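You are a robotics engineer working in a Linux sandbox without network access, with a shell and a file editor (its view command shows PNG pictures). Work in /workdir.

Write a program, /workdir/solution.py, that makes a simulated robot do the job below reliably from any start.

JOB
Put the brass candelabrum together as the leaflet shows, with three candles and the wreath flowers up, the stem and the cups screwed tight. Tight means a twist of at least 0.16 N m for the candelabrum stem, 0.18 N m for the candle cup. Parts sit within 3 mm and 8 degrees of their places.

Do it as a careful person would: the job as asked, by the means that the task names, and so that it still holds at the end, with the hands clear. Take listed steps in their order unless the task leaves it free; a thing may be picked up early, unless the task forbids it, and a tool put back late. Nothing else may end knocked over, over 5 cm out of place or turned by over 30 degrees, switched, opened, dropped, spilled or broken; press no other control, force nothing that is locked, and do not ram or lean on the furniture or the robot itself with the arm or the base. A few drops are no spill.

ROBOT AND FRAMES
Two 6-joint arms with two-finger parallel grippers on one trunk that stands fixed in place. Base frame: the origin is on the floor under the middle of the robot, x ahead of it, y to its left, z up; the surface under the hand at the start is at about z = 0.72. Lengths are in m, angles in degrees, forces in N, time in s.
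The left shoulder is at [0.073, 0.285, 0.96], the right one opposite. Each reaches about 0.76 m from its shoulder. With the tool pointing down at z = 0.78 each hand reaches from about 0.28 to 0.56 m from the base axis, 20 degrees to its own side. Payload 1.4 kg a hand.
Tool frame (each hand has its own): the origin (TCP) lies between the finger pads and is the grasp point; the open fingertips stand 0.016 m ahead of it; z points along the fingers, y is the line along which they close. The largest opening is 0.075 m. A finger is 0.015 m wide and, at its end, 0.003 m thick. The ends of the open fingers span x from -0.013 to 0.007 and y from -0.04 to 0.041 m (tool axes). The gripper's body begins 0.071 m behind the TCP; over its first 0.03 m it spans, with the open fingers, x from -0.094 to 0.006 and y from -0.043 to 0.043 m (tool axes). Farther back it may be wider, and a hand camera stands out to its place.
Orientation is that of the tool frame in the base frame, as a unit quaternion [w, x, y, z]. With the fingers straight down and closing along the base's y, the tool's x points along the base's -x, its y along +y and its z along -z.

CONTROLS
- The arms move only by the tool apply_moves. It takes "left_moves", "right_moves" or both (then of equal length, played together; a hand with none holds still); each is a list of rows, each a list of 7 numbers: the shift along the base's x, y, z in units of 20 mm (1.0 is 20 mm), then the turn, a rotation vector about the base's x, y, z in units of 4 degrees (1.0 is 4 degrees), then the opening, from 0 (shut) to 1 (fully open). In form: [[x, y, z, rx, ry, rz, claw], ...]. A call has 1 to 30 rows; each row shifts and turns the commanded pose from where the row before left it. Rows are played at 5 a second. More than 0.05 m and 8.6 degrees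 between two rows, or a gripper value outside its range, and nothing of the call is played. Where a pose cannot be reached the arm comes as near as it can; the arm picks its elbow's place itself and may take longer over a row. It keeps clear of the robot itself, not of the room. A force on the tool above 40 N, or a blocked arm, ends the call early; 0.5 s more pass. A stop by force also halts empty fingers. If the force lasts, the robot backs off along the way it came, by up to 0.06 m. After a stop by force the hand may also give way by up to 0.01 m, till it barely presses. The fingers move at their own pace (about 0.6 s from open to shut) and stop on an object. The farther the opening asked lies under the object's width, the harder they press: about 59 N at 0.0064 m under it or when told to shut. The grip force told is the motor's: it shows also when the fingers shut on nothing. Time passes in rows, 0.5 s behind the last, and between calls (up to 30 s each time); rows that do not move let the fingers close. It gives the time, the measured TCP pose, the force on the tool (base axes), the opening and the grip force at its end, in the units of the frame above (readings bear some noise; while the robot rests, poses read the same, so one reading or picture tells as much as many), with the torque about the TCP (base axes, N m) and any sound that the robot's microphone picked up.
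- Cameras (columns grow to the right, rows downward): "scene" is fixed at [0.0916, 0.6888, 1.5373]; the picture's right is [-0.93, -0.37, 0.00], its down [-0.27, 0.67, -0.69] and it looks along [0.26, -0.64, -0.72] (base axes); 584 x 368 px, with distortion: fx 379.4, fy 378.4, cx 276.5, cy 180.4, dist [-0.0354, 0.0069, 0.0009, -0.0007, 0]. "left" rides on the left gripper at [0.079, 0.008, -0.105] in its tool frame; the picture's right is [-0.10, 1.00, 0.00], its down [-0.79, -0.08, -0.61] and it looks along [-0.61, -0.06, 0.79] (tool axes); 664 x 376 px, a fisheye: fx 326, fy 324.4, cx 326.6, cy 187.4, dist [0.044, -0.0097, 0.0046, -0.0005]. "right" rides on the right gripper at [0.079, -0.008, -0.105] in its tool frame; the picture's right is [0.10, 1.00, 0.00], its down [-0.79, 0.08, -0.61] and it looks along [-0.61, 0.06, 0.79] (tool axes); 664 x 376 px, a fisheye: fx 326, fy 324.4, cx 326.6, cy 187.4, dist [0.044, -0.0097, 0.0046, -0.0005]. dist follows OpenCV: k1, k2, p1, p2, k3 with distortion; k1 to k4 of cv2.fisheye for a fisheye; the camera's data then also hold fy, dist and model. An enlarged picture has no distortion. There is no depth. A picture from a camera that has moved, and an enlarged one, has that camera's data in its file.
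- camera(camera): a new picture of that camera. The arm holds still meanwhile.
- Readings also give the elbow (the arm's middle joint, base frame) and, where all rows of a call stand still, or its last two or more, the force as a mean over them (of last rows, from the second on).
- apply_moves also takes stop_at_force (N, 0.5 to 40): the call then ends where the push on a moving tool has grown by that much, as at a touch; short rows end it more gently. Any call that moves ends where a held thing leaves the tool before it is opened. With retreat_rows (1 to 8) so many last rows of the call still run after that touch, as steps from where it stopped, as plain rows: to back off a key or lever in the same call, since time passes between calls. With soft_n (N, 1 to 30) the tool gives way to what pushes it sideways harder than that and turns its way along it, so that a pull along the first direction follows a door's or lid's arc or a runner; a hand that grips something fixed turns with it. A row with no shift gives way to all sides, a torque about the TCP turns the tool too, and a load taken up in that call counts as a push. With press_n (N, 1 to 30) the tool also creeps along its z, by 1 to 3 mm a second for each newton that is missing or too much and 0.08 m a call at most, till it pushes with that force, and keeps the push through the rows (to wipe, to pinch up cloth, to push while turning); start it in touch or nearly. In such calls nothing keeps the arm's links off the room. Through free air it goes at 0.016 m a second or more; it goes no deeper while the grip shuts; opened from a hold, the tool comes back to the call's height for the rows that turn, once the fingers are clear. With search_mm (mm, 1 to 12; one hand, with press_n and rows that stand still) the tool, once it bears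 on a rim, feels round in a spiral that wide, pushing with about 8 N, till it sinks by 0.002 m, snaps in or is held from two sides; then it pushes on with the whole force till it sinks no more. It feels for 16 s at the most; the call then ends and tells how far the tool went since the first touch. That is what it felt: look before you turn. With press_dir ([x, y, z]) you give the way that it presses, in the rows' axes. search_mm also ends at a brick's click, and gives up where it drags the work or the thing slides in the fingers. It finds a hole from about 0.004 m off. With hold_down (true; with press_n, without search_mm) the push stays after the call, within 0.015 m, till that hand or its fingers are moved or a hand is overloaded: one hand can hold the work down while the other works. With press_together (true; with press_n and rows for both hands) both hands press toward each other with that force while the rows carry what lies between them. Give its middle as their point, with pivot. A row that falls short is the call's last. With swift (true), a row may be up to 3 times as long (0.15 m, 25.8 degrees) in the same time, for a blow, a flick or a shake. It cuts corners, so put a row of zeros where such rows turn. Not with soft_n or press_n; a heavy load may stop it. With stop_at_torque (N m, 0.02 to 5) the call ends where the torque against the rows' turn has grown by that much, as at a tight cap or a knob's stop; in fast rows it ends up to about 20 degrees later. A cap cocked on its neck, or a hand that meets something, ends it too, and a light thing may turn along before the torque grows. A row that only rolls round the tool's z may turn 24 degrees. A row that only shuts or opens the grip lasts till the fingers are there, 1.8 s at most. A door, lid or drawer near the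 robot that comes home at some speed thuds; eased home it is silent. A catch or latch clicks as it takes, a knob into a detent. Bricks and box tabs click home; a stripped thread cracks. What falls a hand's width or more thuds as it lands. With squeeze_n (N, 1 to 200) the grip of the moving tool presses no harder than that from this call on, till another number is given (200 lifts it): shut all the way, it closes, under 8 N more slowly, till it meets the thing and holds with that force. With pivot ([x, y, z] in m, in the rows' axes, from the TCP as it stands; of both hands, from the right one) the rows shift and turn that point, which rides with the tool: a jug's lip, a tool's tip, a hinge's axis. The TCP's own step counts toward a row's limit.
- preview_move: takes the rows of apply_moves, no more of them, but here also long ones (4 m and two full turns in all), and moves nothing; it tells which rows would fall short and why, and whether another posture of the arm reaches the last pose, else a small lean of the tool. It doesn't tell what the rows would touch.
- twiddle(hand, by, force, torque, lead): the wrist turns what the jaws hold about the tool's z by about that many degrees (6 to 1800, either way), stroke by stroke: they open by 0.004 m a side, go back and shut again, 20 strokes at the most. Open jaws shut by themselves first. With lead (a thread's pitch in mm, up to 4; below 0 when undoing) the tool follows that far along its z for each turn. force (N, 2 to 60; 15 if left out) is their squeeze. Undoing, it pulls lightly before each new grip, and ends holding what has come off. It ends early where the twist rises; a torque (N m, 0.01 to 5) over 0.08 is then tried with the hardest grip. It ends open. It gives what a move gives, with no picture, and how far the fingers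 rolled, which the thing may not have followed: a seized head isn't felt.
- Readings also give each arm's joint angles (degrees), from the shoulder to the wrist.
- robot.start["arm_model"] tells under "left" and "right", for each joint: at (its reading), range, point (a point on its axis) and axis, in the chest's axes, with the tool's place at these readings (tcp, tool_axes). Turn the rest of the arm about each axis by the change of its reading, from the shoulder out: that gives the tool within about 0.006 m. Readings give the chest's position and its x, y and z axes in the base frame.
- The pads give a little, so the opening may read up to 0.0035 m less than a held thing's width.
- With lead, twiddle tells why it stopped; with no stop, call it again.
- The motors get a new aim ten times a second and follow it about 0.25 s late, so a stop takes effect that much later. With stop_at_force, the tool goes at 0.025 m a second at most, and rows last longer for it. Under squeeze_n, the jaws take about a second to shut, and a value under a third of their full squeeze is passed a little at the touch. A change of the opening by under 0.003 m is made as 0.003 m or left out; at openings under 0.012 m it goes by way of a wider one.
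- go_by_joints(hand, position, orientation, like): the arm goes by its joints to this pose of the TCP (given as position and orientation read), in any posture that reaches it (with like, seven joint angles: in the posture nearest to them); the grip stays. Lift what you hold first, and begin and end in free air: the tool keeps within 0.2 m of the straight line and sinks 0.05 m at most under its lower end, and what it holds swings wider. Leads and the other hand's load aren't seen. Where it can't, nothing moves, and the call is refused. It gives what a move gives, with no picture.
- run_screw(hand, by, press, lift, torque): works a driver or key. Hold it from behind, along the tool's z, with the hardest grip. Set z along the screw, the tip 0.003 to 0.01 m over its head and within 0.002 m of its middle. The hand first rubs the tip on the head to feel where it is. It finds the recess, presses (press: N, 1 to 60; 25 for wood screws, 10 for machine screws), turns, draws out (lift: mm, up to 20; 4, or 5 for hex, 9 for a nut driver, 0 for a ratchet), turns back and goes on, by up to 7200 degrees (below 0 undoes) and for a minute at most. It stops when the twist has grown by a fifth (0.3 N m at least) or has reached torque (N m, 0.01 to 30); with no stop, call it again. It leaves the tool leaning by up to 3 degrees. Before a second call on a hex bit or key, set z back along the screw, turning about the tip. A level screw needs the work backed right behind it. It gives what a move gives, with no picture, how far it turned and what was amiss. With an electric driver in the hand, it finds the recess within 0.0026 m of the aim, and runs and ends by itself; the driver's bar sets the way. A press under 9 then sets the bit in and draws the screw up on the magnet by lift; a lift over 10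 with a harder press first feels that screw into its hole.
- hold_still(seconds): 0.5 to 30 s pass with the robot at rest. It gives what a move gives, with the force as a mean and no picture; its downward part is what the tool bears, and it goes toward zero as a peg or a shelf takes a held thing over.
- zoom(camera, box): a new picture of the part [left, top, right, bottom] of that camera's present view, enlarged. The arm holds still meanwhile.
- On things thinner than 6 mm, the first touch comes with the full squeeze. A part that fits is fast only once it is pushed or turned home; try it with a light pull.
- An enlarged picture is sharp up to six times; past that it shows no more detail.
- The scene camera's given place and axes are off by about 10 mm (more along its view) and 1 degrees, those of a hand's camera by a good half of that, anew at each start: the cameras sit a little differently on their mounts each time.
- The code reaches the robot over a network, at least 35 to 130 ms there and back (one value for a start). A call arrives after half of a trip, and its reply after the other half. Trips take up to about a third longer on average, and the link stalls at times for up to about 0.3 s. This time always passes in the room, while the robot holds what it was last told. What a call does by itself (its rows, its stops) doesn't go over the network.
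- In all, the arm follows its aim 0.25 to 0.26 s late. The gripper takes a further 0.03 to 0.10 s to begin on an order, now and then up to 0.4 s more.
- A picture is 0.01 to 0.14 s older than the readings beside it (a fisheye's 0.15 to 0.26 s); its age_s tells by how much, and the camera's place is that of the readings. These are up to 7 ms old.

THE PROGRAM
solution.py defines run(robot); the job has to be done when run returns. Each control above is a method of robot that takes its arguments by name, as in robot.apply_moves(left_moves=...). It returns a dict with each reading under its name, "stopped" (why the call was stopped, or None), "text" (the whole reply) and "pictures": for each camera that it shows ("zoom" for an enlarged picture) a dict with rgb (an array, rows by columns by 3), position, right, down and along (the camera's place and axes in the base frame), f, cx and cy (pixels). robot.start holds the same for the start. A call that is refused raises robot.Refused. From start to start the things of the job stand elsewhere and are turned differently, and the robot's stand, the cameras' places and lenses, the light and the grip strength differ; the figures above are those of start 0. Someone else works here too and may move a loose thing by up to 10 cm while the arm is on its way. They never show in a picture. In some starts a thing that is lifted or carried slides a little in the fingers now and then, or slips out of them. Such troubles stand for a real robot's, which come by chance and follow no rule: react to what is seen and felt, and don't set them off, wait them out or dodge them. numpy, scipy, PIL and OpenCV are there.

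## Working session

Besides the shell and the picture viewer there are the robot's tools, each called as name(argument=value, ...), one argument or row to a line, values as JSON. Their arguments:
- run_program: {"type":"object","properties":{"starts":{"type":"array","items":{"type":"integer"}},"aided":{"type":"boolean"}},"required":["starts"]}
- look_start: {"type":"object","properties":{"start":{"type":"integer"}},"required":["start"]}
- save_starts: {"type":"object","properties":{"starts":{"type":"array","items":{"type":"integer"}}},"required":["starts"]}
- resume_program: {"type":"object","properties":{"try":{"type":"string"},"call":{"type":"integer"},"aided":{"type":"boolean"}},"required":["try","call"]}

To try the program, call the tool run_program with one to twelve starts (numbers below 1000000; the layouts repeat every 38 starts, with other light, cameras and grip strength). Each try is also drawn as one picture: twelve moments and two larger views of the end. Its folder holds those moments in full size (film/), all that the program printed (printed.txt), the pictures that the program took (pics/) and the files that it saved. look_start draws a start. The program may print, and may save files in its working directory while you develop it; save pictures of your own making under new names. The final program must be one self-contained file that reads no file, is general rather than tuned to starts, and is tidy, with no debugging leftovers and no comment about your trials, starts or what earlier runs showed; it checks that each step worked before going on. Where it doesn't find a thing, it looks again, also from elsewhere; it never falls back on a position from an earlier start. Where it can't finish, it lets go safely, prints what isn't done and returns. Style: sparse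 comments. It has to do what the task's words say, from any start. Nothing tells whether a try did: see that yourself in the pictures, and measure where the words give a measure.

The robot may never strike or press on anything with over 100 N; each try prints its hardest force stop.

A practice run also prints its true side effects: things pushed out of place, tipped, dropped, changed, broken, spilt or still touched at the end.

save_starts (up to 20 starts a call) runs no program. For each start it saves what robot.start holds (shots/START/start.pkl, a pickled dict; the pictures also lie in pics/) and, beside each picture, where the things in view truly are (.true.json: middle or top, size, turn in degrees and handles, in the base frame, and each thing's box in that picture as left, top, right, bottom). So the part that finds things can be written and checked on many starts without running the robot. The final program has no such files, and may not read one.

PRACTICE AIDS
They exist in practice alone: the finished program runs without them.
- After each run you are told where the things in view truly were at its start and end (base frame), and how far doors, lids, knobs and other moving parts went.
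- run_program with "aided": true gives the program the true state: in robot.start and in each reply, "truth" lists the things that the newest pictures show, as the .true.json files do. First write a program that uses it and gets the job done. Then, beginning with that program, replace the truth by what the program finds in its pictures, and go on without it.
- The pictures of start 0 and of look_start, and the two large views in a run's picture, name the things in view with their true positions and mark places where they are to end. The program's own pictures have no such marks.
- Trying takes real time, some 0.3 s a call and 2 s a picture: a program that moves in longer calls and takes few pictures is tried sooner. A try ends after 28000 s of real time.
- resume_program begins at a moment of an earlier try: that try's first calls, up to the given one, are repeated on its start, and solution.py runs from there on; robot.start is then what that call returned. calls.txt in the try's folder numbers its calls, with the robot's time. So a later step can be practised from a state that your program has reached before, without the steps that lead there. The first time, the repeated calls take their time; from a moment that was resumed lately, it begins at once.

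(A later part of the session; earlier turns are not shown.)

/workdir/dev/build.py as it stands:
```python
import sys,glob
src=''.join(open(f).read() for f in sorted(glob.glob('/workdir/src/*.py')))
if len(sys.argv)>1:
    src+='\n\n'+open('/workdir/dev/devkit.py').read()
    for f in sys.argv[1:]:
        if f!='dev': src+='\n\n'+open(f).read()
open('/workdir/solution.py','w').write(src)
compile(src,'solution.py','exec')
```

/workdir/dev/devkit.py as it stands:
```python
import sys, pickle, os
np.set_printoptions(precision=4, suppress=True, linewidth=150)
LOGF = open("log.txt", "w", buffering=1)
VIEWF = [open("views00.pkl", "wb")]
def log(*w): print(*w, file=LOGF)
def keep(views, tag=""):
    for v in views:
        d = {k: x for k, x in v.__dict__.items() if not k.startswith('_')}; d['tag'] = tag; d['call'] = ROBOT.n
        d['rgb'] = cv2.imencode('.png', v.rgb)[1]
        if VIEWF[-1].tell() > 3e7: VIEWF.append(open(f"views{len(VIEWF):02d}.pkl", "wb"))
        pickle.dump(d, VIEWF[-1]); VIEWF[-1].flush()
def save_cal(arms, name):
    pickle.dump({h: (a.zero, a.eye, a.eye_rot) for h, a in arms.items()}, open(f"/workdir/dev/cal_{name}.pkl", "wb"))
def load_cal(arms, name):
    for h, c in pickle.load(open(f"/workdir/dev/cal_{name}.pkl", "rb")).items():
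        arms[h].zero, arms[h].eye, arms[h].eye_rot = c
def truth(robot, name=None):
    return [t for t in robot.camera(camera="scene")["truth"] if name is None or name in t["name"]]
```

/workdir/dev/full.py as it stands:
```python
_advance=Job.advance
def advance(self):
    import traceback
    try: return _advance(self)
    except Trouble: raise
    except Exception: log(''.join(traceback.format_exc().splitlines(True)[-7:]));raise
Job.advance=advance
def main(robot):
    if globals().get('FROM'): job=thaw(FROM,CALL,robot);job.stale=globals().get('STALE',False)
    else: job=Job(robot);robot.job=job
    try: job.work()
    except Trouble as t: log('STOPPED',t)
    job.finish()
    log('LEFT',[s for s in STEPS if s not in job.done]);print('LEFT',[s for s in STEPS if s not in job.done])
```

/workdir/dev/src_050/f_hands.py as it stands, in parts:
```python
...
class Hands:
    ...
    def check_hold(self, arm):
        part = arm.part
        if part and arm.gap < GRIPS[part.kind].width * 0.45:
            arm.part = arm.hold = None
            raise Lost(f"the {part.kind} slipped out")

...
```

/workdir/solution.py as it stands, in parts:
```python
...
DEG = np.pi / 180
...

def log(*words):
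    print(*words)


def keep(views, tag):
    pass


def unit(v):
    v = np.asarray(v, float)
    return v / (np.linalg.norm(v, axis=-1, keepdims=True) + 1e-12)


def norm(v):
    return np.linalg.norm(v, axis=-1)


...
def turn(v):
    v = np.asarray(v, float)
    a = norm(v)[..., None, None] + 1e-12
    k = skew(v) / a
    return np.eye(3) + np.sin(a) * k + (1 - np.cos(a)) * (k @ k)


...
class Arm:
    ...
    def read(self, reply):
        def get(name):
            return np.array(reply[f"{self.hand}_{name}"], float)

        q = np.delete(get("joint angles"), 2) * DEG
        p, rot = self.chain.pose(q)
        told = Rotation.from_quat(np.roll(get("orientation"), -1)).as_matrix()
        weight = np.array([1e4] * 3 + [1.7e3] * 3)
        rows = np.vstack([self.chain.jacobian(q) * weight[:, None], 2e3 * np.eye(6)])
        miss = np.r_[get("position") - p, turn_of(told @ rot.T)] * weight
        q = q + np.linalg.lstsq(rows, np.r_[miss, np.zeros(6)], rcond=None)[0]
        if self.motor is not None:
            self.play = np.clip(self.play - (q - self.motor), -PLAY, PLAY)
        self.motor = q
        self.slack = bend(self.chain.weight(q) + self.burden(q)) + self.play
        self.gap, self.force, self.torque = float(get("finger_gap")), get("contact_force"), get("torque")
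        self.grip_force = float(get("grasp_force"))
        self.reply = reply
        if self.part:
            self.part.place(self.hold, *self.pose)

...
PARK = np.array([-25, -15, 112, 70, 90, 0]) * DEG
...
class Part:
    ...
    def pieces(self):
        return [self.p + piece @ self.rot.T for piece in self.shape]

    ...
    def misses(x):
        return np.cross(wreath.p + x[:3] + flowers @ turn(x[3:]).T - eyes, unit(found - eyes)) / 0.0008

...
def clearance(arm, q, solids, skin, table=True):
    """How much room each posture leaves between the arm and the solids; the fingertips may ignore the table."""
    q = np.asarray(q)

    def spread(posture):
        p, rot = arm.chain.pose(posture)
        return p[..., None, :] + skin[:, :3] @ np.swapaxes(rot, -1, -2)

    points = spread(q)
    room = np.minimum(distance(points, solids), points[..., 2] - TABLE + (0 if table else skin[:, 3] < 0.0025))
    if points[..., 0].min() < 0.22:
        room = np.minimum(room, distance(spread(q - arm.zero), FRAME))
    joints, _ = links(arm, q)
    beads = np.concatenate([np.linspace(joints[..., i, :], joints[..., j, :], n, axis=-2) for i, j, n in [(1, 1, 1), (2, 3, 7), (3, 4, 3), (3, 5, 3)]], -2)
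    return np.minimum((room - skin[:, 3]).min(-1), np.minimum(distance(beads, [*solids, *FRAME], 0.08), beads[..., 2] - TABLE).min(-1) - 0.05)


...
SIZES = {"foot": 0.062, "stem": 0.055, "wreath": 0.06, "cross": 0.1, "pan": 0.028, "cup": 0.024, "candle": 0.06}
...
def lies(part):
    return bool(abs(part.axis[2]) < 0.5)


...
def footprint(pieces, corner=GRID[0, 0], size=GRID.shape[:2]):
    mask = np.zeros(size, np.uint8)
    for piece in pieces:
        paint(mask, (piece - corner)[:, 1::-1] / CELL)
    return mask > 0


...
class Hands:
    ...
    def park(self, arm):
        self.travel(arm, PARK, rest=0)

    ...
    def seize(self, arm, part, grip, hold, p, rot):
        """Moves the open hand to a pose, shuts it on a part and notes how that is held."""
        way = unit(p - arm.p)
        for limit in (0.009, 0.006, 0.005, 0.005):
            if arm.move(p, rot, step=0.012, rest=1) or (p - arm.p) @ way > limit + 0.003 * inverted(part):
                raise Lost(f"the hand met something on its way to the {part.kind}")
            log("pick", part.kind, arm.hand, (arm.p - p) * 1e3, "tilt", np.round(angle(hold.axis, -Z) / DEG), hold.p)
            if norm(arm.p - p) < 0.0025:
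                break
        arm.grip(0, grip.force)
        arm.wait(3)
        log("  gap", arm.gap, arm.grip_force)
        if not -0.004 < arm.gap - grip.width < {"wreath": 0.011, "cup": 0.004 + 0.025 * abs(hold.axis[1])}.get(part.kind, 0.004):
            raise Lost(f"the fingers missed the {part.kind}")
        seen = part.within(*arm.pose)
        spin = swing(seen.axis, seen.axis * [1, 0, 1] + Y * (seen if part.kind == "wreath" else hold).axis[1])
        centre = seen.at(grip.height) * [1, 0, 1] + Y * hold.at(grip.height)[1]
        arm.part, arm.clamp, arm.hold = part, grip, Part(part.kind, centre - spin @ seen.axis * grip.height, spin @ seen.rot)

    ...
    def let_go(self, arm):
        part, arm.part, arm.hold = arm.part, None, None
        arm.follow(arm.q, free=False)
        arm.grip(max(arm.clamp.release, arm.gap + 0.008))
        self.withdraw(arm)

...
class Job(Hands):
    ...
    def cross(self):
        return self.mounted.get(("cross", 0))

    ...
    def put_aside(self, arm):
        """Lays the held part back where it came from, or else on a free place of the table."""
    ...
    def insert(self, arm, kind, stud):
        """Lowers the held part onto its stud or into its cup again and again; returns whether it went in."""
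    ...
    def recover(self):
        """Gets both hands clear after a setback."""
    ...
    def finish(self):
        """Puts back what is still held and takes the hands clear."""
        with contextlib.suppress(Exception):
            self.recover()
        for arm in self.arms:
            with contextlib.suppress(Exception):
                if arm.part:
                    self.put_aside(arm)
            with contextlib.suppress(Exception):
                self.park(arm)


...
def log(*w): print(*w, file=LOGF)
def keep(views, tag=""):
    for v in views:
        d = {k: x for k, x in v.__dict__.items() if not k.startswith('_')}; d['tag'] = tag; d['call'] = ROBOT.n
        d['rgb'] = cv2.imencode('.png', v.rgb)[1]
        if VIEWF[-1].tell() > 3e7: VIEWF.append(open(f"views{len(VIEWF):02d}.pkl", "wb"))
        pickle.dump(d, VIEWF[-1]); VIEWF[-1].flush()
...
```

```bash
cd /workdir && cat src/b_view.py src/c_parts.py | head -c 29500
```

```text
# ---------------------------------------------------------------- cameras

class View:
    """A picture from a hand camera, placed by the calibrated arm."""

    def __init__(self, picture, arm):
        self.rgb = np.asarray(picture["rgb"])[..., :3]
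        self.size = np.array(self.rgb.shape[1::-1])
        self.f = np.array([picture["f"], picture.get("fy", picture["f"])], float)
        self.centre = np.array([picture["cx"], picture["cy"]], float) - 0.5
        self.k = np.array(picture["dist"], float) if picture.get("model") == "fisheye" else None
        self.hand, self.bent, self.gap = arm.hand, arm.motor + arm.slack, arm.gap
        self.place(arm)

    def place(self, arm):
        self.tcp, self.tool = arm.chain.pose(self.bent + arm.zero)
        self.p, self.rot = self.tcp + self.tool @ arm.eye, self.tool @ arm.eye_rot
        hands = hand_pieces(self.tcp, self.tool, self.gap, own=True) + hand_pieces(*arm.other.pose, arm.other.gap)
        self.hands = [ConvexHull(piece).equations for piece in hands]

    def warp(self, t):
        k, t2 = self.k, t * t
        return 1 + t2 * (k[0] + t2 * (k[1] + t2 * (k[2] + t2 * k[3])))

    def project(self, points):
        c = (points - self.p) @ self.rot
        if self.k is None:
            scale = 1 / np.maximum(c[..., 2], 1e-3)
        else:
            r = np.hypot(c[..., 0], c[..., 1]) + 1e-9
            t = np.minimum(np.arctan2(r, c[..., 2]), 1.6)
            scale = t * self.warp(t) / r
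        return c[..., :2] * scale[..., None] * self.f + self.centre

    def own_rays(self, pixels):
        xy = (pixels - self.centre) / self.f
        r = norm(xy)[..., None] + 1e-9
        if self.k is None:
            return unit(np.concatenate([xy, np.ones_like(r)], -1))
        t = r
        for _ in range(6):
            t = r / self.warp(t)
        return np.concatenate([xy / r * np.sin(t), np.cos(t)], -1)

    def rays(self, pixels):
        return self.own_rays(np.asarray(pixels, float)) @ self.rot.T

    def inside(self, pixels, margin=0):
        return ((pixels >= margin) & (pixels <= self.size - 1 - margin)).all(-1)


def sample(image, pixels):
    flat = np.asarray(pixels, np.float32).reshape(-1, 2)
    grid = np.pad(flat, ((0, -len(flat) % 1024), (0, 0))).reshape(-1, 1024, 2)
    out = cv2.remap(image, grid, None, cv2.INTER_LINEAR, borderMode=cv2.BORDER_REPLICATE)
    return out.reshape((-1,) + image.shape[2:])[:len(flat)].reshape(np.shape(pixels)[:-1] + image.shape[2:])


def own_fingers(views):
    """The pixels that stay dark in all of a hand's pictures."""
    bright = np.sort([cv2.GaussianBlur(v.rgb.max(-1), (0, 0), 1) for v in views], axis=0)[-2]
    labels, _ = ndimage.label(bright < 0.42 * np.percentile(bright, 75))
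    return np.isin(labels, np.setdiff1d(labels[-1], [0]))


def feature_tracks(views, hidden):
    """Points of the room seen in several views: per sighting its view, track and ray."""
    sift = cv2.SIFT_create(1200, contrastThreshold=0.02)
    found = []
    for v in views:
        mask = 255 - 255 * cv2.dilate(hidden[v.hand].astype(np.uint8), np.ones((13, 13), np.uint8))
        points, marks = sift.detectAndCompute(cv2.cvtColor(v.rgb, cv2.COLOR_RGB2GRAY), mask)
        rays = v.own_rays(np.array([k.pt for k in points]) - 0.25)
        found.append((rays, np.sqrt(marks / marks.sum(1, keepdims=True))))
    first = np.r_[0, np.cumsum([len(rays) for rays, _ in found])]
    links = []
    for i, j in itertools.combinations(range(len(views)), 2):
        like = found[i][1] @ found[j][1].T
        a, b = np.arange(len(like)), like.argmax(1)
        best, mutual = like[a, b], like.argmax(0)[b] == a
        like[a, b] = 0
        ra, rb = found[i][0], found[j][0][b]
        plane = unit(np.cross(ra @ views[i].rot.T, views[j].p - views[i].p))
        ok = mutual & (1 - best < 0.62 * (1 - like.max(1))) & (np.abs((plane * (rb @ views[j].rot.T)).sum(1)) < 0.2)
        if ok.sum() < 14:
            continue
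        _, fits = cv2.findEssentialMat(ra[ok, :2] / ra[ok, 2:], rb[ok, :2] / rb[ok, 2:], np.eye(3), cv2.RANSAC, 0.99, 0.003)
        if fits is not None and fits.sum() >= 12:
            links.append(np.c_[first[i] + a[ok], first[j] + b[ok]][fits.ravel() > 0])
    if len(links) < len(views):
        raise Trouble("the pictures have too little in common to calibrate the arms")
    links = np.vstack(links)
    graph = sparse.coo_matrix((np.ones(len(links)), links.T), shape=(first[-1],) * 2)
    track = sparse.csgraph.connected_components(graph, directed=False)[1]
    view = np.repeat(np.arange(len(views)), np.diff(first))
    count = np.bincount(track)
    distinct = np.bincount(np.unique(np.c_[track, view], axis=0)[:, 0])
    keep = ((count >= 2) & (count == distinct))[track]
    return view[keep], np.unique(track[keep], return_inverse=True)[1], np.vstack([rays for rays, _ in found])[keep]


def calibrate(arms, views, hidden):
    """Bundle adjustment of the joints' zeros and the cameras' mounts.

    Returns the points of the room, and how the corrections move the views with their covariance.
    """
    view, track, seen = feature_tracks(views, hidden)
    n, names = len(views), list(arms)
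    across = unit(np.cross(seen, Y))
    across = np.stack([across, np.cross(seen, across)], 1)
    x = np.zeros(24 + 6 * n)
    spread = np.r_[np.tile([0.025] * 6 + [0.005] * 3 + [0.008] * 3, 2), np.tile([3e-4] * 3 + [1e-3] * 3, n)]

    def cameras():
        places, rots, effect = [], [], np.zeros((n, 6, len(x)))
        for i, v in enumerate(views):
            arm, o, own = arms[v.hand], 12 * names.index(v.hand), 24 + 6 * i
            q = v.bent + arm.zero + x[o:o + 6]
            p, rot = arm.chain.pose(q)
            eye = p + rot @ (arm.eye + x[o + 6:o + 9])
            places.append(eye + x[own:own + 3])
            rots.append(turn(x[own + 3:own + 6]) @ rot @ turn(x[o + 9:o + 12]) @ arm.eye_rot)
            effect[i, :, o:o + 6] = arm.chain.jacobian(q, eye)
            effect[i, :3, o + 6:o + 9] = effect[i, 3:, o + 9:o + 12] = rot
            effect[i, :, own:own + 6] = np.eye(6)
        return np.array(places)[view], np.array(rots)[view], effect.reshape(6 * n, -1)

    rows = np.arange(2 * len(view)).repeat(9)
    cols = np.c_[6 * view[:, None] + np.arange(6), 6 * n + 3 * track[:, None] + np.arange(3)].repeat(2, 0).ravel()
    for it in range(20):
        p, rot, effect = cameras()
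        ray = np.einsum("nij,nj->ni", rot, seen)
        if it in (0, 4, 8):
            off = np.eye(3) - ray[:, :, None] * ray[:, None, :]
            lhs, rhs = np.zeros((track.max() + 1, 3, 3)), np.zeros((track.max() + 1, 3, 1))
            np.add.at(lhs, track, off + 1e-6 * np.eye(3))
            np.add.at(rhs, track, off @ p[..., None] + 1e-6 * (p + ray)[..., None])
            points = np.linalg.solve(lhs, rhs)[..., 0]
        far = norm(points[track] - p)
        toward = unit(points[track] - p)
        sides = np.einsum("nkj,nij->nki", across, rot)
        miss = np.einsum("nki,ni->nk", sides, toward)
        usable = ((toward * ray).sum(1) > 0.9) & (far > 0.1)
        weight = usable / np.sqrt(1 + (norm(miss) / max(0.0015, 0.06 * 0.68 ** it)) ** 2) / 0.0011
        by_point = (sides - miss[:, :, None] * toward[:, None, :]) / np.maximum(far, 0.1)[:, None, None]
        blocks = np.concatenate([-by_point, sides @ skew(toward), by_point], 2) * weight[:, None, None]
        jac = sparse.csr_matrix((blocks.ravel(), (rows, cols)))
        cam, pts, res = jac[:, :6 * n], jac[:, 6 * n:], (miss * weight[:, None]).ravel()
        own = (pts.T @ pts + 30 * sparse.identity(pts.shape[1])).tobsr((3, 3))
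        own = sparse.bsr_matrix((np.linalg.inv(own.data), own.indices, own.indptr))
        mixed = cam.T @ pts
        lhs = effect.T @ (cam.T @ cam - mixed @ own @ mixed.T).toarray() @ effect + np.diag(spread ** -2)
        step = -np.linalg.solve(lhs, effect.T @ (cam.T @ res - mixed @ (own @ (pts.T @ res))) + x / spread ** 2)
        points = points - (own @ (pts.T @ res + mixed.T @ (effect @ step))).reshape(-1, 3)
        x += step
    good = usable & (norm(miss) < 0.003)
    if good.mean() < 0.5:
        raise Trouble("the arms could not be calibrated")
    log("calibration", good.sum(), len(good), np.median(norm(miss)) * 326)
    correct(arms, views, x[:24])
    return points[np.bincount(track, good) >= 3], effect[:, :24], np.linalg.inv(lhs)[:24, :24]


def correct(arms, views, x):
    for arm, own in zip(arms.values(), x.reshape(2, 12)):
        arm.zero = arm.zero + own[:6]
        arm.eye, arm.eye_rot = arm.eye + own[6:9], turn(own[9:]) @ arm.eye_rot
        log("  ", arm.hand, np.round(own[:6] / DEG, 2), np.round(own[6:9] / MM, 1), np.round(own[9:] / DEG, 2))
    for v in views:
        v.place(arms[v.hand])


SURVEY = np.array([
    [46, 4, 109, 66, 90, 46], [12, 21, 99, 38, 63, 96], [-41, 8, 119, 46, 60, 88], [-18, 38, 67, 85, 83, 34],
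    [15, 35, 70, 75, 92, -18], [16, 32, 65, 82, 96, -70], [50, 22, 96, 33, 115, -95], [42, 32, 91, 42, 120, -95],
    [8, 11, 122, 33, 124, -94], [-6, 30, 94, 68, 125, -94], [-4, 29, 77, 70, 117, -94], [-19, 31, 72, 71, 104, -83],
    [-18, 23, 87, 51, 109, -92], [-8, -13, 129, 61, 104, -2]]) * DEG
PARK = np.array([-25, -15, 112, 70, 90, 0]) * DEG


def survey(arm, postures):
    views = []
    for q in postures:
        arm.follow(arm.sweep(q), rest=2)
        views.append(arm.look())
    arm.follow(arm.sweep(PARK))
    return views


# ---------------------------------------------------------------- shapes

def ring(centre, axis, radius, n):
    a = np.arange(n) * 2 * np.pi / n
    return np.asarray(centre, float) + radius * heading(a) @ swing(Z, axis).T


def lathe(profile, at=(0, 0, 0), n=48):
    """Convex pieces of a turned shape; the profile lists (radius, height) in mm."""
    rings = [ring(at + z * Z, Z, r, n) * MM for r, z in profile]
    return [np.vstack(pair) for pair in zip(rings, rings[1:])]


def tube(path, radius):
    path = np.array(path, float)
    return [np.vstack([ring(end, b - a, radius, 16) for end in (a, b)]) * MM for a, b in zip(path, path[1:])]


def torus(radius, wide, high, n=20):
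    section = heading(np.arange(12) * np.pi / 6) @ [wide * X, high * Z, Y] + [radius, 0, high]
    cuts = [section @ turn(Z * k * 2 * np.pi / n).T * MM for k in range(n + 1)]
    return [np.vstack(pair) for pair in zip(cuts, cuts[1:])]


def block(*spans):
    return np.array(list(itertools.product(*spans)), float) * MM


SPAN = 88 * MM
BRANCH = [(12, 11), (22.9, 10.8), (28.6, 8.3), (32.1, 3.2), (39.6, -25), (43.3, -31.1), (50.8, -35), (79, -37.4), (85.4, -34.9),
          (88, -28.8), (88, -18)]
SHAPES = {
    "foot": lathe([(61.5, 0), (62, 1), (62, 3), (59, 4.5), (34, 7), (32, 11), (18, 17.5), (12, 22), (13, 24)], n=96)
    + lathe([(3.8, 24), (3.8, 34.5), (3.1, 36)]),
    "stem": lathe([(13, 0), (13, 5), (8, 12), (9, 19), (14.5, 27.5), (14.5, 43), (7.5, 60), (7.5, 66), (13, 70), (13, 73)])
    + lathe([(3.7, 73), (3.7, 102.5), (3, 104)]),
    "cup": lathe([(10, 0), (10, 8), (13.5, 13), (13.5, 32), (15, 36)]),
    "pan": lathe([(11, 0), (20.4, 2.7), (24.1, 4.6), (26.8, 10.5)]),
    "candle": lathe([(11, 0), (11, 100), (9.6, 108), (2, 115)]),
    "wreath": torus(47, 12, 10.5),
    "cross": lathe([(11, 0), (13, 2.5), (13, 17), (11, 20)]) + [
        piece for s in (1, -1) for piece in tube([(s * x, 0, z) for x, z in BRANCH], 4.5)
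        + lathe([(4.7, -18.5), (11, -10), (11, -4)], s * SPAN / MM * X)
        + lathe([(3.8, -4), (3.8, 5.5), (3, 7)], s * SPAN / MM * X)],
}


class Part:
    """A part; p is the middle of its underside and the third column of rot its axis."""

    def __init__(self, kind, p, rot=np.eye(3), shape=None):
        self.kind, self.p, self.rot, self.shape = kind, np.array(p, float), rot, shape or SHAPES[kind]

    @property
    def axis(self):
        return self.rot[:, 2]

    @property
    def height(self):
        return self.shape[-1][:, 2].max() if self.kind != "cross" else 0.02

    def at(self, height):
        return self.p + self.axis * height

    def pieces(self):
        return [self.p + piece @ self.rot.T for piece in self.shape]

    @property
    def middle(self):
        return self.at(self.height / 2)

    def copy(self):
        return Part(self.kind, self.p, self.rot, self.shape)

    def within(self, p, rot):
        """The part as seen from a frame."""
        return Part(self.kind, (self.p - p) @ rot, rot.T @ self.rot)

    def place(self, local, p, rot):
        self.p, self.rot = p + rot @ local.p, rot @ local.rot


def finger_pieces(gap):
    """Convex pieces of both fingers in the tool's frame."""
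    levels = [(14, -4, 3), (-15, -25, 7), (-38, -47, 16), (-52, -95, 22), (-70, -95, 26)]
    rims = [block((back, 8.5), (0, thick), (z,)) for z, back, thick in levels]
    return [(np.vstack(pair) + Y * gap / 2) * [1, s, 1] for s in (1, -1) for pair in zip(rims, rims[1:])]


PALM = [block((-97, 8.5), (-46, 46), (-102, -70)), block((-100, -12), (-32, 32), (-200, -102)),
        block((-12, 80), (-16, 16), (-136, -121))]
CAMERA_BODY = np.array([[x, y, z] for x, z in [(69, -122), (89, -100), (123, -130), (101, -150)] for y in (-24, 24)]) * MM


def hand_pieces(p, rot, gap, own=False):
    return [p + piece @ rot.T for piece in finger_pieces(gap) + (PALM[:1] if own else PALM + [CAMERA_BODY])]


def blocked(eye, points, hulls, margin):
    """Which points are hidden from the eye behind convex hulls grown by the margin."""
    out = np.zeros(len(points), bool)
    for planes in hulls:
        here = planes[:, :3] @ eye + planes[:, 3] - margin
        slope = (points - eye) @ planes[:, :3].T
        t = -here / np.where(np.abs(slope) < 1e-12, 1e-12, slope)
        out |= np.maximum(np.where(slope < 0, t, 0).max(1), 0) < np.minimum(np.where(slope >= 0, t, 1).min(1), 1)
    return out


# ---------------------------------------------------------------- fitting outlines

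def balanced(view):
    """The picture with the tablecloth's colour cast taken out."""
    if not hasattr(view, "_balanced"):
        image = cv2.GaussianBlur(view.rgb.astype(np.float32), (0, 0), 0.7)
        small = image[::4, ::4].reshape(-1, 3)
        pale = small[(small[:, 2] > 0.62 * small[:, 0]) & (small[:, 2] > 0.5 * np.percentile(small[:, 2], 97))]
        white = np.median(pale / (pale[:, 1:2] + 1), axis=0) if len(pale) > 300 else np.array([1.06, 1, 0.92])
        view._balanced = image / (white / white[1]).astype(np.float32)
    return view._balanced


def yellowness(colour):
    return (colour[..., 1] - colour[..., 2]) / (colour[..., 1] + 25)


def leafy(colour):
    return (colour[..., 1] > 1.1 * colour[..., 0]) & (yellowness(colour) > 0.15)


def paint(mask, pixels, value=1):
    hull = cv2.convexHull(np.clip(pixels, -9000, 9000).astype(np.float32))
    cv2.fillConvexPoly(mask, np.round(hull * 16).astype(np.int32), value, cv2.LINE_8, 4)


def outline(view, pieces, others=(), pitch=4.0):
    """Points on the outline of convex pieces: their places, pixels, outward normals and pieces."""
    mask = np.zeros(view.size[::-1], np.uint8)
    every = [*pieces, *others]
    first = np.cumsum([0] + [len(piece) for piece in every])
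    corners = np.vstack(every)
    flat = view.project(corners)
    shown = np.minimum.reduceat((corners - view.p) @ view.rot[:, 2], first[:-1]) > 0.03
    shown &= ((np.maximum.reduceat(flat, first[:-1]) > 0) & (np.minimum.reduceat(flat, first[:-1]) < view.size)).all(1)
    found = [np.zeros((0, 6))]
    for i in np.flatnonzero(shown):
        pixels = flat[first[i]:first[i + 1]]
        paint(mask, pixels)
        if i < len(pieces):
            order = cv2.convexHull(pixels.astype(np.float32), returnPoints=False).ravel()
            order = np.r_[order, order[0]]
            edges, rim = np.diff(pixels[order], axis=0), every[i][order]
            run = np.r_[0, np.cumsum(norm(edges))]
            at = np.arange(pitch / 2, run[-1], pitch)
            k = np.searchsorted(run, at, "right") - 1
            points = rim[k] + ((at - run[k]) / norm(edges[k]))[:, None] * (rim[k + 1] - rim[k])
            found.append(np.c_[points, unit(edges[k, ::-1] * [1, -1]), np.full(len(k), i)])
    found = np.vstack(found)
    pixels, normals = view.project(found[:, :3]), found[:, 3:5]
    free = view.inside(pixels, 5)
    for out in (1.2, 2.5, 4):
        u = np.clip(np.round(pixels + out * normals).astype(int), 0, view.size - 1)
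        free &= mask[u[:, 1], u[:, 0]] == 0
    return found[free, :3], pixels[free], normals[free], found[free, 5].astype(int)


def find_edges(view, pixels, normals, reach):
    """How far along each normal the part's edge lies, and how clear it is."""
    steps = np.arange(-reach - 4, reach + 5)
    colour = sample(balanced(view), pixels[:, None] + steps[:, None] * normals[:, None])
    own = np.clip((yellowness(colour) - 0.04) / 0.4, 0, 1)
    w = 3 if view.k is None else 2
    box = ndimage.uniform_filter1d(own, 3, axis=1)
    inner, outer = np.roll(box, w, 1), np.roll(box, -w, 1)
    slope = norm(np.gradient(colour, axis=1)) / (colour.max(-1) + 60)
    score = (inner - outer + np.minimum(slope * 2.5, 0.6) * (1 - outer))[:, 4:-4]
    rows = np.arange(len(pixels))
    k = (score * (1 - 0.4 * (steps[4:-4] / reach) ** 2)).argmax(1)
    near = k[:, None] + 4 + np.arange(-2, 3)
    peak = norm(np.gradient(colour, axis=1))[rows[:, None], near] ** 3 + 1e-6
    return (steps[near] * peak).sum(1) / peak.sum(1), np.clip((score[rows, k] - 0.15) / 0.45, 0, 1)


def spread_of(shift, rise, lean, spin):
    return np.diag(np.square([shift, shift, rise, lean, lean, spin]))


def leeway(shifts):
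    """The covariance of the poses of views that may each be off by some distance."""
    return np.diag(np.outer(shifts, [1, 1, 1, 3, 3, 3]).ravel() ** 2)


Match = collections.namedtuple("Match", "shares covariance surprise")


def fit(parts, views, spreads, others=(), search=0.006, rounds=9, loose=None, start=0.0):
    """Moves the parts until their outlines match the views.

    The spreads are the covariances of the parts' shifts and turns along the base's axes, loose that of the views;
    the pose that suits a view best is left in its "fitted". Returns the share of each outline that matched,
    the covariance that the well matched views leave, and how unlikely the whole move is.
    """
    n, m = len(parts), len(views)
    loose = leeway([5e-4] * m) if loose is None else loose
    prior = np.linalg.inv(linalg.block_diag(*spreads, loose))
    x = np.r_[np.zeros(6 * n) + start, np.zeros(6 * m)]
    homes = [(k.p, k.rot) for k in (*parts, *views)]
    pivots = [part.middle for part in parts] + [v.p for v in views]
    owners = np.repeat(np.arange(n), [len(part.shape) for part in parts])
    fixed = [piece for other in others for piece in other.pieces()]

    def move():
        for k, thing in enumerate((*parts, *views)):
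            spin = turn(x[6 * k + 3:6 * k + 6])
            thing.p, thing.rot = pivots[k] + x[6 * k:6 * k + 3] + spin @ (homes[k][0] - pivots[k]), spin @ homes[k][1]

    for it in range(rounds):
        move()
        rows, matched, total, known = [np.zeros((0, len(x) + 4))], np.zeros(n), np.zeros(n), prior.copy()
        pieces = [piece for part in parts for piece in part.pieces()]
        for j, v in enumerate(views):
            *rim, source = outline(v, pieces, fixed, 4.0 if v.k is None else 2.5)
            owner = np.where(blocked(v.p, rim[0], v.hands, 0.0012) | (norm(rim[0] - v.p) > 0.6), n, owners[source])
            for i in np.flatnonzero(np.bincount(owner, minlength=n)[:n] >= 6):
                points, pixels, normals = (a[owner == i] for a in rim)
                pull = np.stack([((v.project(points + 1e-4 * e) - pixels) * normals).sum(1) / 1e-4 for e in np.eye(3)], 1)
                per_metre = np.median(norm(pull))
                reach, noise = int(np.clip(search * 0.62 ** it * per_metre, 3, 60)), 0.5 + per_metre * 1e-4
                shift, clear = find_edges(v, pixels, normals, reach)
                jac = np.zeros((len(points), len(x)))
                for k, sign in ((i, 1), (n + j, -1)):
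                    jac[:, 6 * k:6 * k + 6] = sign * np.c_[pull, np.cross(points - pivots[k] - x[6 * k:6 * k + 3], pull)]
                rows.append(np.c_[jac, shift, clear, np.full((len(points), 2), [noise, reach])])
                good = (np.abs(shift) < 1.6 * noise) & (clear > 0.15)
                matched[i], total[i] = matched[i] + good.sum(), total[i] + len(good)
                if it == rounds - 1 and good.mean() > 0.45:
                    known += jac[good].T @ jac[good] / (noise * 6) ** 2
        rows = np.vstack(rows)
        jac, (shift, clear, noise, reach) = rows[:, :-4], rows[:, -4:].T
        step = np.zeros(len(x))
        for scale in (0.6, 0.3, 0.15):
            weight = clear / (1 + ((shift - jac @ step) / np.maximum(noise, scale * reach)) ** 2) / (noise * 2.5) ** 2
            step = np.linalg.solve(jac.T * weight @ jac + prior, jac.T @ (weight * shift) - prior @ x)
        x += step
    move()
    for v, (p, rot) in zip(views, homes[n:]):
        v.fitted, v.p, v.rot = (v.p, v.rot), p, rot
    return Match(matched / np.maximum(total, 25), np.linalg.inv(known), np.sqrt(x @ prior @ x))


def seek(parts, views, spreads, others=(), loose=None, needed=(0,)):
    """Like fit, but starts anew from farther off while one of the needed parts matches poorly."""
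    rng, spread = np.random.default_rng(0), linalg.block_diag(*spreads)
    best = None
    for attempt in range(10):
        trials = [part.copy() for part in parts]
        start = 2 * rng.multivariate_normal(np.zeros(len(spread)), spread) * (attempt > 1)
        match = fit(trials, views, spreads, others, 0.01 if attempt else 0.005, loose=loose, start=start)
        merit = match.shares[list(needed)].sum() - 0.012 * match.surprise
        if best is None or merit > best[0] + 0.04:
            best = merit, match, trials, [v.fitted for v in views]
        if best[1].shares[list(needed)].min() > 0.6:
            break
    for v, pose in zip(views, best[3]):
        v.fitted = pose
    for part, found in zip(parts, best[2]):
        part.p, part.rot = found.p, found.rot
    return best[1]


FLOWERS = ring(Z * 0.0205, Z, 0.0515, 10)


def flowers_in(view, wreath):
    """The bright patches that stand alone on the wreath, as points at the flowers' height."""
    steps = np.arange(-0.072, 0.072, 0.0005)
    plane = wreath.at(FLOWERS[0, 2]) + np.stack(np.meshgrid(steps, steps), -1) @ wreath.rot[:, :2].T
    pixels = view.project(plane)
    red, green, _ = np.moveaxis(sample(balanced(view), pixels), -1, 0)
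    bright = (red > 0.97 * green) & (green > 0.38 * np.percentile(balanced(view)[::8, ::8, 1], 80)) | ~view.inside(pixels, 2)
    labels, count = ndimage.label(ndimage.binary_opening(ndimage.binary_closing(bright, iterations=2, border_value=1), iterations=2))
    patches = [plane[labels == k] for k in range(1, count + 1)]
    found = np.reshape([p.mean(0) for p in patches if 160 < len(p) < 700 and norm(p - p.mean(0)).max() < 0.01], (-1, 3))
    return found[np.abs(norm(found - wreath.at(FLOWERS[0, 2])) - 0.0515) < 0.011]


def fit_flowers(wreath, views, spread):
    """Moves the wreath until its flowers match the views; returns how many did."""
    found = [flowers_in(v, wreath) for v in views]
    eyes, found = np.repeat([v.p for v in views], [len(f) for f in found], 0), np.vstack(found)
    if len(found) < 3:
        return 0
    local = (found - wreath.p) @ wreath.rot
    rot = wreath.rot @ turn(Z * np.angle(np.exp(10j * np.arctan2(local[:, 1], local[:, 0])).sum()) / 10)
    flowers = FLOWERS[norm(wreath.p + FLOWERS @ rot.T - found[:, None]).argmin(1)] @ rot.T

    def misses(x):
        return np.cross(wreath.p + x[:3] + flowers @ turn(x[3:]).T - eyes, unit(found - eyes)) / 0.0008

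    x = optimize.least_squares(lambda x: np.r_[misses(x).ravel(), x / np.r_[np.sqrt(np.diag(spread)[:5]), 1]], np.zeros(6), loss="soft_l1", x_scale=1e-3).x
    matched = (norm(misses(x)) < 3).sum()
    if matched >= 3:
        wreath.p, wreath.rot = wreath.p + x[:3], turn(x[3:]) @ rot
    return matched
```

```bash
cd /workdir && cat src/b_view.py src/c_parts.py | tail -c +29501; sed -n 1,228p src/e_find.py
```

```text
# ---------------------------------------------------------------- finding the things

CELL = 0.002
GRID = np.stack(np.meshgrid(np.arange(0.11, 0.76, CELL), np.arange(-0.62, 0.7, CELL), TABLE, indexing="ij"), -1)[:, :, 0]
GOLD, GREEN, WOOD, CLOTH = range(4)
COUNTS = {"foot": 1, "wreath": 1, "cross": 1, "stem": 1, "candle": 3, "pan": 3, "cup": 3}
SIZES = {"foot": 0.062, "stem": 0.055, "wreath": 0.06, "cross": 0.1, "pan": 0.028, "cup": 0.024, "candle": 0.06}
# Per kind and whether it lies: the height it rests at, the slices (mm) that show it, the step of the turns tried.
POSES = {
    ("foot", False): (0.0, (5,), 360), ("wreath", False): (0.0, (14,), 360), ("cross", False): (0.062, (26, 52, 72), 4),
    ("stem", True): (0.0145, (14,), 8), ("stem", False): (0.0, (14, 52, 72), 360), ("pan", False): (0.0, (8,), 360),
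    ("candle", True): (0.011, (14,), 8), ("candle", False): (0.006, (52, 95), 360),
    ("cup", True): (0.0145, (14,), 15), ("cup", False): (0.0, (14, 26), 360), ("cross", True): (0.013, (8, 14), 6),
}
DEPTH = 0.385  # of this side of the table
Table = collections.namedtuple("Table", "p rot")
PROPPED = spread_of(0.005, 0.005, 0.2, 0.2)


def lying(yaw, kind=None):
    rot = turn(Z * yaw) @ np.array([Z, -Y, X])
    return rot @ turn(Y * 13 * DEG) @ turn(Z * 90 * DEG) if kind == "cross" else rot


def lies(part):
    return bool(abs(part.axis[2]) < 0.5)


def inverted(part):
    return bool(part.axis[2] <= -0.5)


def sunk(part):
    """What speaks against a pose that reaches into the table."""
    return 50 * max(TABLE - 0.002 - np.vstack(part.pieces())[:, 2].min(), 0)


def flipped(part):
    """The part turned end for end."""
    return Part(part.kind, part.at(part.height), part.rot * [1, -1, -1])


def at_rest(part, shift=0.005, rise=3e-4):
    return spread_of(shift, rise, 0.003, 0.2 if part.kind == "cross" or part.axis[2] < 0.98 else 1e-3)


def footprint(pieces, corner=GRID[0, 0], size=GRID.shape[:2]):
    mask = np.zeros(size, np.uint8)
    for piece in pieces:
        paint(mask, (piece - corner)[:, 1::-1] / CELL)
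    return mask > 0


def patches(mask, least):
    labels, count = ndimage.label(mask)
    return [cells for cells in (GRID[labels == k] for k in range(1, count + 1)) if len(cells) >= least]


def box_around(cells, height):
    centre, size, yaw = cv2.minAreaRect(np.float32(cells[:, :2]))
    return box([*centre, TABLE + height / 2], np.r_[np.add(size, CELL), height] / 2, turn(Z * yaw * DEG))


def best_pose(part, views, others):
    """How well close-ups show a part at rest, and its pose; it takes several to tell a lean or an overturn."""
    if part.kind == "wreath":
        wreath = flipped(part) if inverted(part) else part.copy()
        if fit_flowers(wreath, views, at_rest(wreath)) >= 3:
            return 1.0, wreath
        points = ring(wreath.at(0.014), wreath.axis, 0.044, 60)
        seen = np.array([v.inside(v.project(points)) & ~blocked(v.p, points, v.hands, 0.003) for v in views])
        green = np.array([leafy(sample(balanced(v), v.project(points))) for v in views])
        return 0.75 * (green & seen).sum() / max(seen.sum(), 1), flipped(wreath)
    trials, spread = ([part.copy()], at_rest(part, 0.004, 0.001)) if len(views) == 1 else ([part.copy(), flipped(part)], PROPPED)
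    loose = leeway([3e-4, 1e-3, 1e-3][:len(views)])
    scores = [seek([trial], views, [spread], others, loose).shares[0] - sunk(trial) for trial in trials]
    log("   poses", np.round(scores, 2), [(np.round(k.axis, 2), round(k.middle[2], 4)) for k in trials])
    return max(scores), trials[np.argmax(scores)]


class Scan:
    """Level slices above the table: in each cell the share of the views that show gold, green, wood or cloth."""

    def __init__(self, views, hidden, screens=(), doubt=5e-4):
        self.views, self.doubt, self.layers, self.slices = views, doubt, [], {}
        for v in views:
            image = balanced(v)
            red, green, blue = np.moveaxis(image, -1, 0)
            white, yellow, leaf = np.percentile(blue[::4, ::4], 80), yellowness(image), leafy(image)
            wood = (red > 1.13 * green) & (green < 0.6 * white) & ((yellow < 0.25) | (red > 1.6 * green))
            covered = hidden[v.hand].astype(np.uint8)
            for piece in screens:
                if ((piece - v.p) @ v.rot[:, 2]).min() > 0.03:
                    paint(covered, v.project(piece))
            seen = cv2.dilate(covered, np.ones((7, 7), np.uint8)) == 0
            seen[[0, -1]] = seen[:, [0, -1]] = False
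            colours = np.stack([(yellow > 0.25) & ~leaf, leaf, wood, (np.abs(yellow) < 0.07) & (blue > 0.5 * white)], -1)
            self.layers.append(((colours & seen[..., None]).astype(np.uint8) * 255, seen.astype(np.uint8) * 255))
        self.wood = patches(ndimage.binary_opening(self.slice(8)[..., WOOD] > 0.55, iterations=3), 150)

    def slice(self, mm):
        if mm not in self.slices:
            total, count = np.zeros(GRID.shape[:2] + (4,), np.float32), np.zeros(GRID.shape[:2], np.float32)
            for v, (colours, seen) in zip(self.views, self.layers):
                points = GRID + Z * mm * MM
                far = norm(points - v.p)
                near = (far < 0.6) & (v.p[2] - points[..., 2] > 0.35 * far)
                pixels = v.project(points[near])
                total[near] += sample(colours, pixels)
                count[near] += sample(seen, pixels)
            self.slices[mm] = total / np.maximum(count, 500)[..., None]
        return self.slices[mm]

    def guesses(self, kind, flat):
        """The places where the slices look most like a part at rest, each with its likeness."""
        height, levels, step = POSES[kind, flat]
        n = int(SIZES[kind] / CELL) + 8
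        yaws = np.arange(0, 360 if flat and kind in ("stem", "cross") else 180, step) * DEG
        models = [Part(kind, Z * height, lying(yaw, kind) if flat else turn(Z * yaw)) for yaw in yaws]
        likeness = np.zeros((len(yaws),) + GRID.shape[:2], np.float32)
        for model, score in zip(models, likeness):
            model.p[:2] -= model.middle[:2]
            for mm in levels:
                cut = [piece for piece in model.pieces() if piece[:, 2].min() <= mm * MM <= piece[:, 2].max()]
                inside = footprint(cut, -np.full(3, n * CELL), (2 * n + 1,) * 2)
                away = ndimage.distance_transform_edt(~inside)
                band = (away > 1.5) & (away < 4.5)
                image = np.ascontiguousarray(self.slice(mm)[..., GREEN if kind == "wreath" else GOLD])
                score += cv2.filter2D(image, -1, np.float32(inside / inside.sum() - band / band.sum())) / len(levels)
        best = likeness.max(0)
        for i, j in np.argwhere((best == ndimage.maximum_filter(best, 15)) & (best > (0.17 if kind == "cross" and not flat else 0.25))):
            model = models[likeness[:, i, j].argmax()]
            yield float(best[i, j]), Part(kind, GRID[i, j] + model.p, model.rot)

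    def nearest(self, part):
        def cost(v):
            hidden = not v.inside(v.project(part.middle), 15) or blocked(v.p, part.middle[None], v.hands, 0.002)[0]
            return norm(v.p - part.middle) + 0.15 * (1 - unit(v.p - part.middle)[2]) + hidden

        return sorted(self.views, key=cost)[:6]

    def propped(self, part):
        """Whether a part may be leaning on a wooden holder."""
        return (part.kind in ("pan", "cross") or lies(part)) and any(norm((cells - part.middle)[:, :2]).min() < SIZES[part.kind] + 0.008 for cells in self.wood)

    def check(self, guess, others):
        """The pose near a guess that fits the views best, and how well it does."""
        views = self.nearest(guess)
        if guess.kind == "wreath":
            return (0.8 if fit_flowers(guess, views, at_rest(guess)) >= 3 else 0.4), guess
        others = [other for other in others if norm(other.middle - guess.middle) < 0.16]
        starts = [guess, flipped(guess)] if guess.kind in ("pan", "cup") or guess.kind == "candle" and lies(guess) else [guess]
        trials = [(part, at_rest(part), 0.05 * inverted(part)) for part in starts]
        if self.propped(guess):
            if guess.kind == "cross":
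                starts = [Part("cross", guess.p + Z * 0.006, guess.rot @ turn(X * lean)) for lean in (-0.2, 0.2)]
                trials = [] if lies(guess) else trials
            trials += [(Part(part.kind, part.p + Z * 0.004, part.rot), PROPPED, 0.06) for part in starts]
        loose = leeway([self.doubt] * len(views))
        scores = [fit([part], views, [spread], others, 0.005, 7, loose).shares[0] - handicap - sunk(part) for part, spread, handicap in trials]
        log("   check", guess.kind, np.round(scores, 2), trials[np.argmax(scores)][0].middle)
        return max(scores), trials[np.argmax(scores)][0]

    def parts(self, wanted, known=(), posts=()):
        """Up to so many loose parts of each kind; a wooden post, which is yellow too, is none."""
        found = []
        guesses = [pair for kind, flat in POSES if wanted[kind] for pair in self.guesses(kind, flat)]
        for likeness, guess in sorted(guesses, key=lambda pair: -pair[0] - 3 * SIZES[pair[1].kind]):
            solids = [solid for part in (*found, *known) for solid in solids_of(part)] + [*posts] * (guess.kind != "cross")
            if sum(part.kind == guess.kind for part in found) < wanted[guess.kind] and distance(guess.middle, solids) > 0.004:
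                score, part = self.check(guess, [*found, *known])
                log("  guess", guess.kind, round(likeness, 2), round(score, 2))
                if score > 0.35 and (likeness + score > 1.05 or part.kind == "cross"):
                    found.append(part)
        return found

    def table(self):
        """The table's axes and its near right corner, from the edges of the cloth."""
        rises = [ndimage.gaussian_filter(self.slice(0)[..., CLOTH], 1.5, order) for order in ((1, 0), (0, 1))]
        rises = rises[0] * (GRID[..., 0] < 0.4), rises[1] * (GRID[..., 1] < -0.2)
        choices = []
        for rot in turn(np.outer(np.arange(-8, 8, 0.2) * DEG, Z)):
            cells = np.round((GRID @ rot + 1) / CELL).astype(int)
            votes = [ndimage.gaussian_filter1d(np.bincount(cells[..., k].ravel(), rise.ravel()), 1) for k, rise in enumerate(rises)]
            choices.append((sum(map(max, votes)), Table(rot @ [*(vote.argmax() * CELL - 1 for vote in votes), TABLE], rot)))
        return max(choices, key=lambda choice: choice[0])[1]

    def holders(self, parts):
        """Solids for the wooden things; their heights follow from what they hold."""
        crosses = [part for part in parts if part.kind == "cross" and not lies(part)]
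        solids = [drum(cross.at(-0.06), cross.at(0.016), 0.012) for cross in crosses]
        for cells in self.wood:
            slab = box_around(cells, 0.2)
            if any(part.kind == "candle" and distance(part.p + Z * 0.02, [slab]) < -0.008 for part in parts):
                solids.append(box_around(cells, 0.026))
            elif any(norm((cells - cross.p)[:, :2]).max() < 0.1 for cross in crosses):
                solids.append(box_around(cells, 0.012))
            else:
                solids.append(box_around(cells, 0.008 if slab.centre[1] < 0.25 else 0.13))
        return solids

    def clutter(self, parts):
        """Solids for the yellow things that are none of the parts."""
        known = ndimage.binary_dilation(footprint([piece for part in parts for piece in part.pieces()]), iterations=3)
        known |= ndimage.binary_dilation(footprint([piece for part in parts for piece in part.pieces() if piece[:, 2].max() > TABLE + 0.04]), iterations=6)
        solids, standing = [], ~known
        for mm, top in ((14, 0.024), (26, 0.045), (52, 0.07), (72, 0.095), (95, 0.14)):
            standing = standing & (self.slice(mm)[..., GOLD] > 0.75)
            solids += [box_around(cells, top) for cells in patches(standing, 12 if mm < 20 else 40)]
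            standing = ndimage.binary_dilation(standing, iterations=3) & ~known
        return solids


def leaflet(points):
    """A solid for the leaflet, which leans back and bears most of the points found above the table."""
    points = points[(points[:, 2] > TABLE + 0.025) & (norm(points - [0.65, 0.25, 0.85]) < 0.4)]
    rots = turn(np.outer(np.arange(-30, 30, 0.5) * DEG, Z)) @ turn(Y * 30 * DEG)
    depths = points @ rots[:, :, 0].T
    on = np.abs(depths - np.median(depths, 0)) < 0.004
    k = on.sum(0).argmax()
    own = points[on[:, k]] @ rots[k]
    centre = rots[k] @ (own.min(0) + own.max(0)) / 2
    half = max(np.ptp(own[:, 1]) / 2 + 0.03, 0.42 - np.ptp(own[:, 1]) / 2)
    return box(centre + rots[k][:, 2] * (0.85 - centre[2]) / rots[k][2, 2], (0.007, half, 0.165), rots[k])
```

```bash
cd /workdir && cat > dev/final.py <<'E'
import glob,re,ast,collections
src=''.join(open(f).read() for f in sorted(glob.glob('/workdir/src/*.py')))
src=src.replace('def log(*words):\n    print(*words)\n\n\n','').replace('def keep(views, tag):\n    pass\n\n\n','')
src=''.join(l for l in src.splitlines(True) if not re.match(r'\s+(log|keep)\(',l))
open('/workdir/solution.py','w').write(src)
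tree=ast.parse(src)
assert not re.search(r'\b(log|keep)\(',src)
words=collections.Counter(re.findall(r'[A-Za-z_]\w*',src))
for n in ast.walk(tree):
    if isinstance(n,(ast.FunctionDef,ast.ClassDef)) and words[n.name]<2 and n.name!='run': print('unused',n.name)
    if isinstance(n,ast.FunctionDef):
        st={x.id for x in ast.walk(n) if isinstance(x,ast.Name) and isinstance(x.ctx,ast.Store)}|{a.arg for a in n.args.args}
        ld={x.id for x in ast.walk(n) if isinstance(x,ast.Name) and isinstance(x.ctx,ast.Load)}
        if st-ld-{'_','self'}: print('unused local',n.name,st-ld-{'_','self'})
names={x.id for x in ast.walk(tree) if isinstance(x,ast.Name) and isinstance(x.ctx,ast.Load)}
print('unused globals',{t.id for n in tree.body if isinstance(n,ast.Assign) for k in n.targets for t in ast.walk(k) if isinstance(t,ast.Name)}-names)
at=lambda c:{x.attr for x in ast.walk(tree) if isinstance(x,ast.Attribute) and isinstance(x.ctx,c)}
print('unused attrs',at(ast.Store)-at(ast.Load))
print(len(src.splitlines()),'lines; long:',[(i+1,len(l)) for i,l in enumerate(src.splitlines()) if len(l)>150])
E
python3 dev/final.py; python3 -m pyflakes solution.py 2>&1 | head
```

```text
unused local guesses {'score'}
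unused local let_go {'part'}
unused globals set()
unused attrs {'grip_force', 'reply'}
2322 lines; long: [(824, 155), (952, 155), (1187, 160), (1246, 155)]
python3.13: No module named pyflakes
```

```bash
cd /workdir && sed -n '824p;952p;1187p;1246p' solution.py; grep -n "\.reply\|grip_force" dev/dry.py dev/drop.py dev/devkit.py dev/jkit.py dev/lib.py src/*.py | cut -c1-140; cat > /tmp/e.py <<'E'
import sys;sys.path.insert(0,'dev');from ed import *
sub('a_arm','''        self.grip_force = float(get("grasp_force"))
        self.reply = reply
''','')
sub('f_hands','log("  gap", arm.gap, arm.grip_force)','log("  gap", arm.gap)')
sub('f_hands','part, arm.part, arm.hold = arm.part, None, None','arm.part = arm.hold = None')
sub('c_parts','''        return np.cross(wreath.p + x[:3] + flowers @ turn(x[3:]).T - eyes, unit(found - eyes)) / 0.0008

    x = optimize.least_squares(lambda x: np.r_[misses(x).ravel(), x / np.r_[np.sqrt(np.diag(spread)[:5]), 1]], np.zeros(6)''','''        return np.cross(wreath.p + x[:3] + flowers @ turn(x[3:]).T - eyes, unit(found - eyes)) / 0.0008

    doubt = np.r_[np.sqrt(np.diag(spread)[:5]), 1]
    x = optimize.least_squares(lambda x: np.r_[misses(x).ravel(), x / doubt], np.zeros(6)''')
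sub('d_plan','''    beads = np.concatenate([np.linspace(joints[..., i, :], joints[..., j, :], n, axis=-2) for i, j, n in [(1, 1, 1), (2, 3, 7), (3, 4, 3), (3, 5, 3)]], -2)
''','''    spans = (1, 1, 1), (2, 3, 7), (3, 4, 3), (3, 5, 3)
    beads = np.concatenate([np.linspace(joints[..., i, :], joints[..., j, :], n, axis=-2) for i, j, n in spans], -2)
''')
sub('e_find','''        return (part.kind in ("pan", "cross") or lies(part)) and any(norm((cells - part.middle)[:, :2]).min() < SIZES[part.kind] + 0.008 for cells in self.wood)
''','''        near = any(norm((cells - part.middle)[:, :2]).min() < SIZES[part.kind] + 0.008 for cells in self.wood)
        return near and (part.kind in ("pan", "cross") or lies(part))
''')
sub('e_find','''        known = ndimage.binary_dilation(footprint([piece for part in parts for piece in part.pieces()]), iterations=3)
        known |= ndimage.binary_dilation(footprint([piece for part in parts for piece in part.pieces() if piece''','''        pieces = [piece for part in parts for piece in part.pieces()]
        known = ndimage.binary_dilation(footprint(pieces), iterations=3)
        known |= ndimage.binary_dilation(footprint([piece for piece in pieces if piece''')
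sub('g_job','''        with contextlib.suppress(Exception):
            self.recover()
        for arm in self.arms:
            with contextlib.suppress(Exception):
                if arm.part:
                    self.put_aside(arm)
            with contextlib.suppress(Exception):
                self.park(arm)
''','''        for arm in self.arms * 3:
            with contextlib.suppress(Exception):
                if arm.part or np.abs(arm.q - PARK).max() > 5 * DEG:
                    self.recover()
                    if arm.part:
                        self.put_aside(arm)
                    self.park(arm)
''')
E
python3 /tmp/e.py; python3 dev/final.py; python3 dev/build.py dev/jkit.py dev/full.py; cp -r src dev/src_070
```

```text
    x = optimize.least_squares(lambda x: np.r_[misses(x).ravel(), x / np.r_[np.sqrt(np.diag(spread)[:5]), 1]], np.zeros(6), loss="soft_l1", x_scale=1e-3).x
    beads = np.concatenate([np.linspace(joints[..., i, :], joints[..., j, :], n, axis=-2) for i, j, n in [(1, 1, 1), (2, 3, 7), (3, 4, 3), (3, 5, 3)]], -2)
        return (part.kind in ("pan", "cross") or lies(part)) and any(norm((cells - part.middle)[:, :2]).min() < SIZES[part.kind] + 0.008 for cells in self.wood)
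        known |= ndimage.binary_dilation(footprint([piece for part in parts for piece in part.pieces() if piece[:, 2].max() > TABLE + 0.04]), iterations=6)
src/a_arm.py:203:        self.grip_force = float(get("grasp_force"))
src/a_arm.py:204:        self.reply = reply
src/f_hands.py:277:        log("  gap", arm.gap, arm.grip_force)
unused local guesses {'score'}
unused globals set()
unused attrs set()
2323 lines; long: []
```

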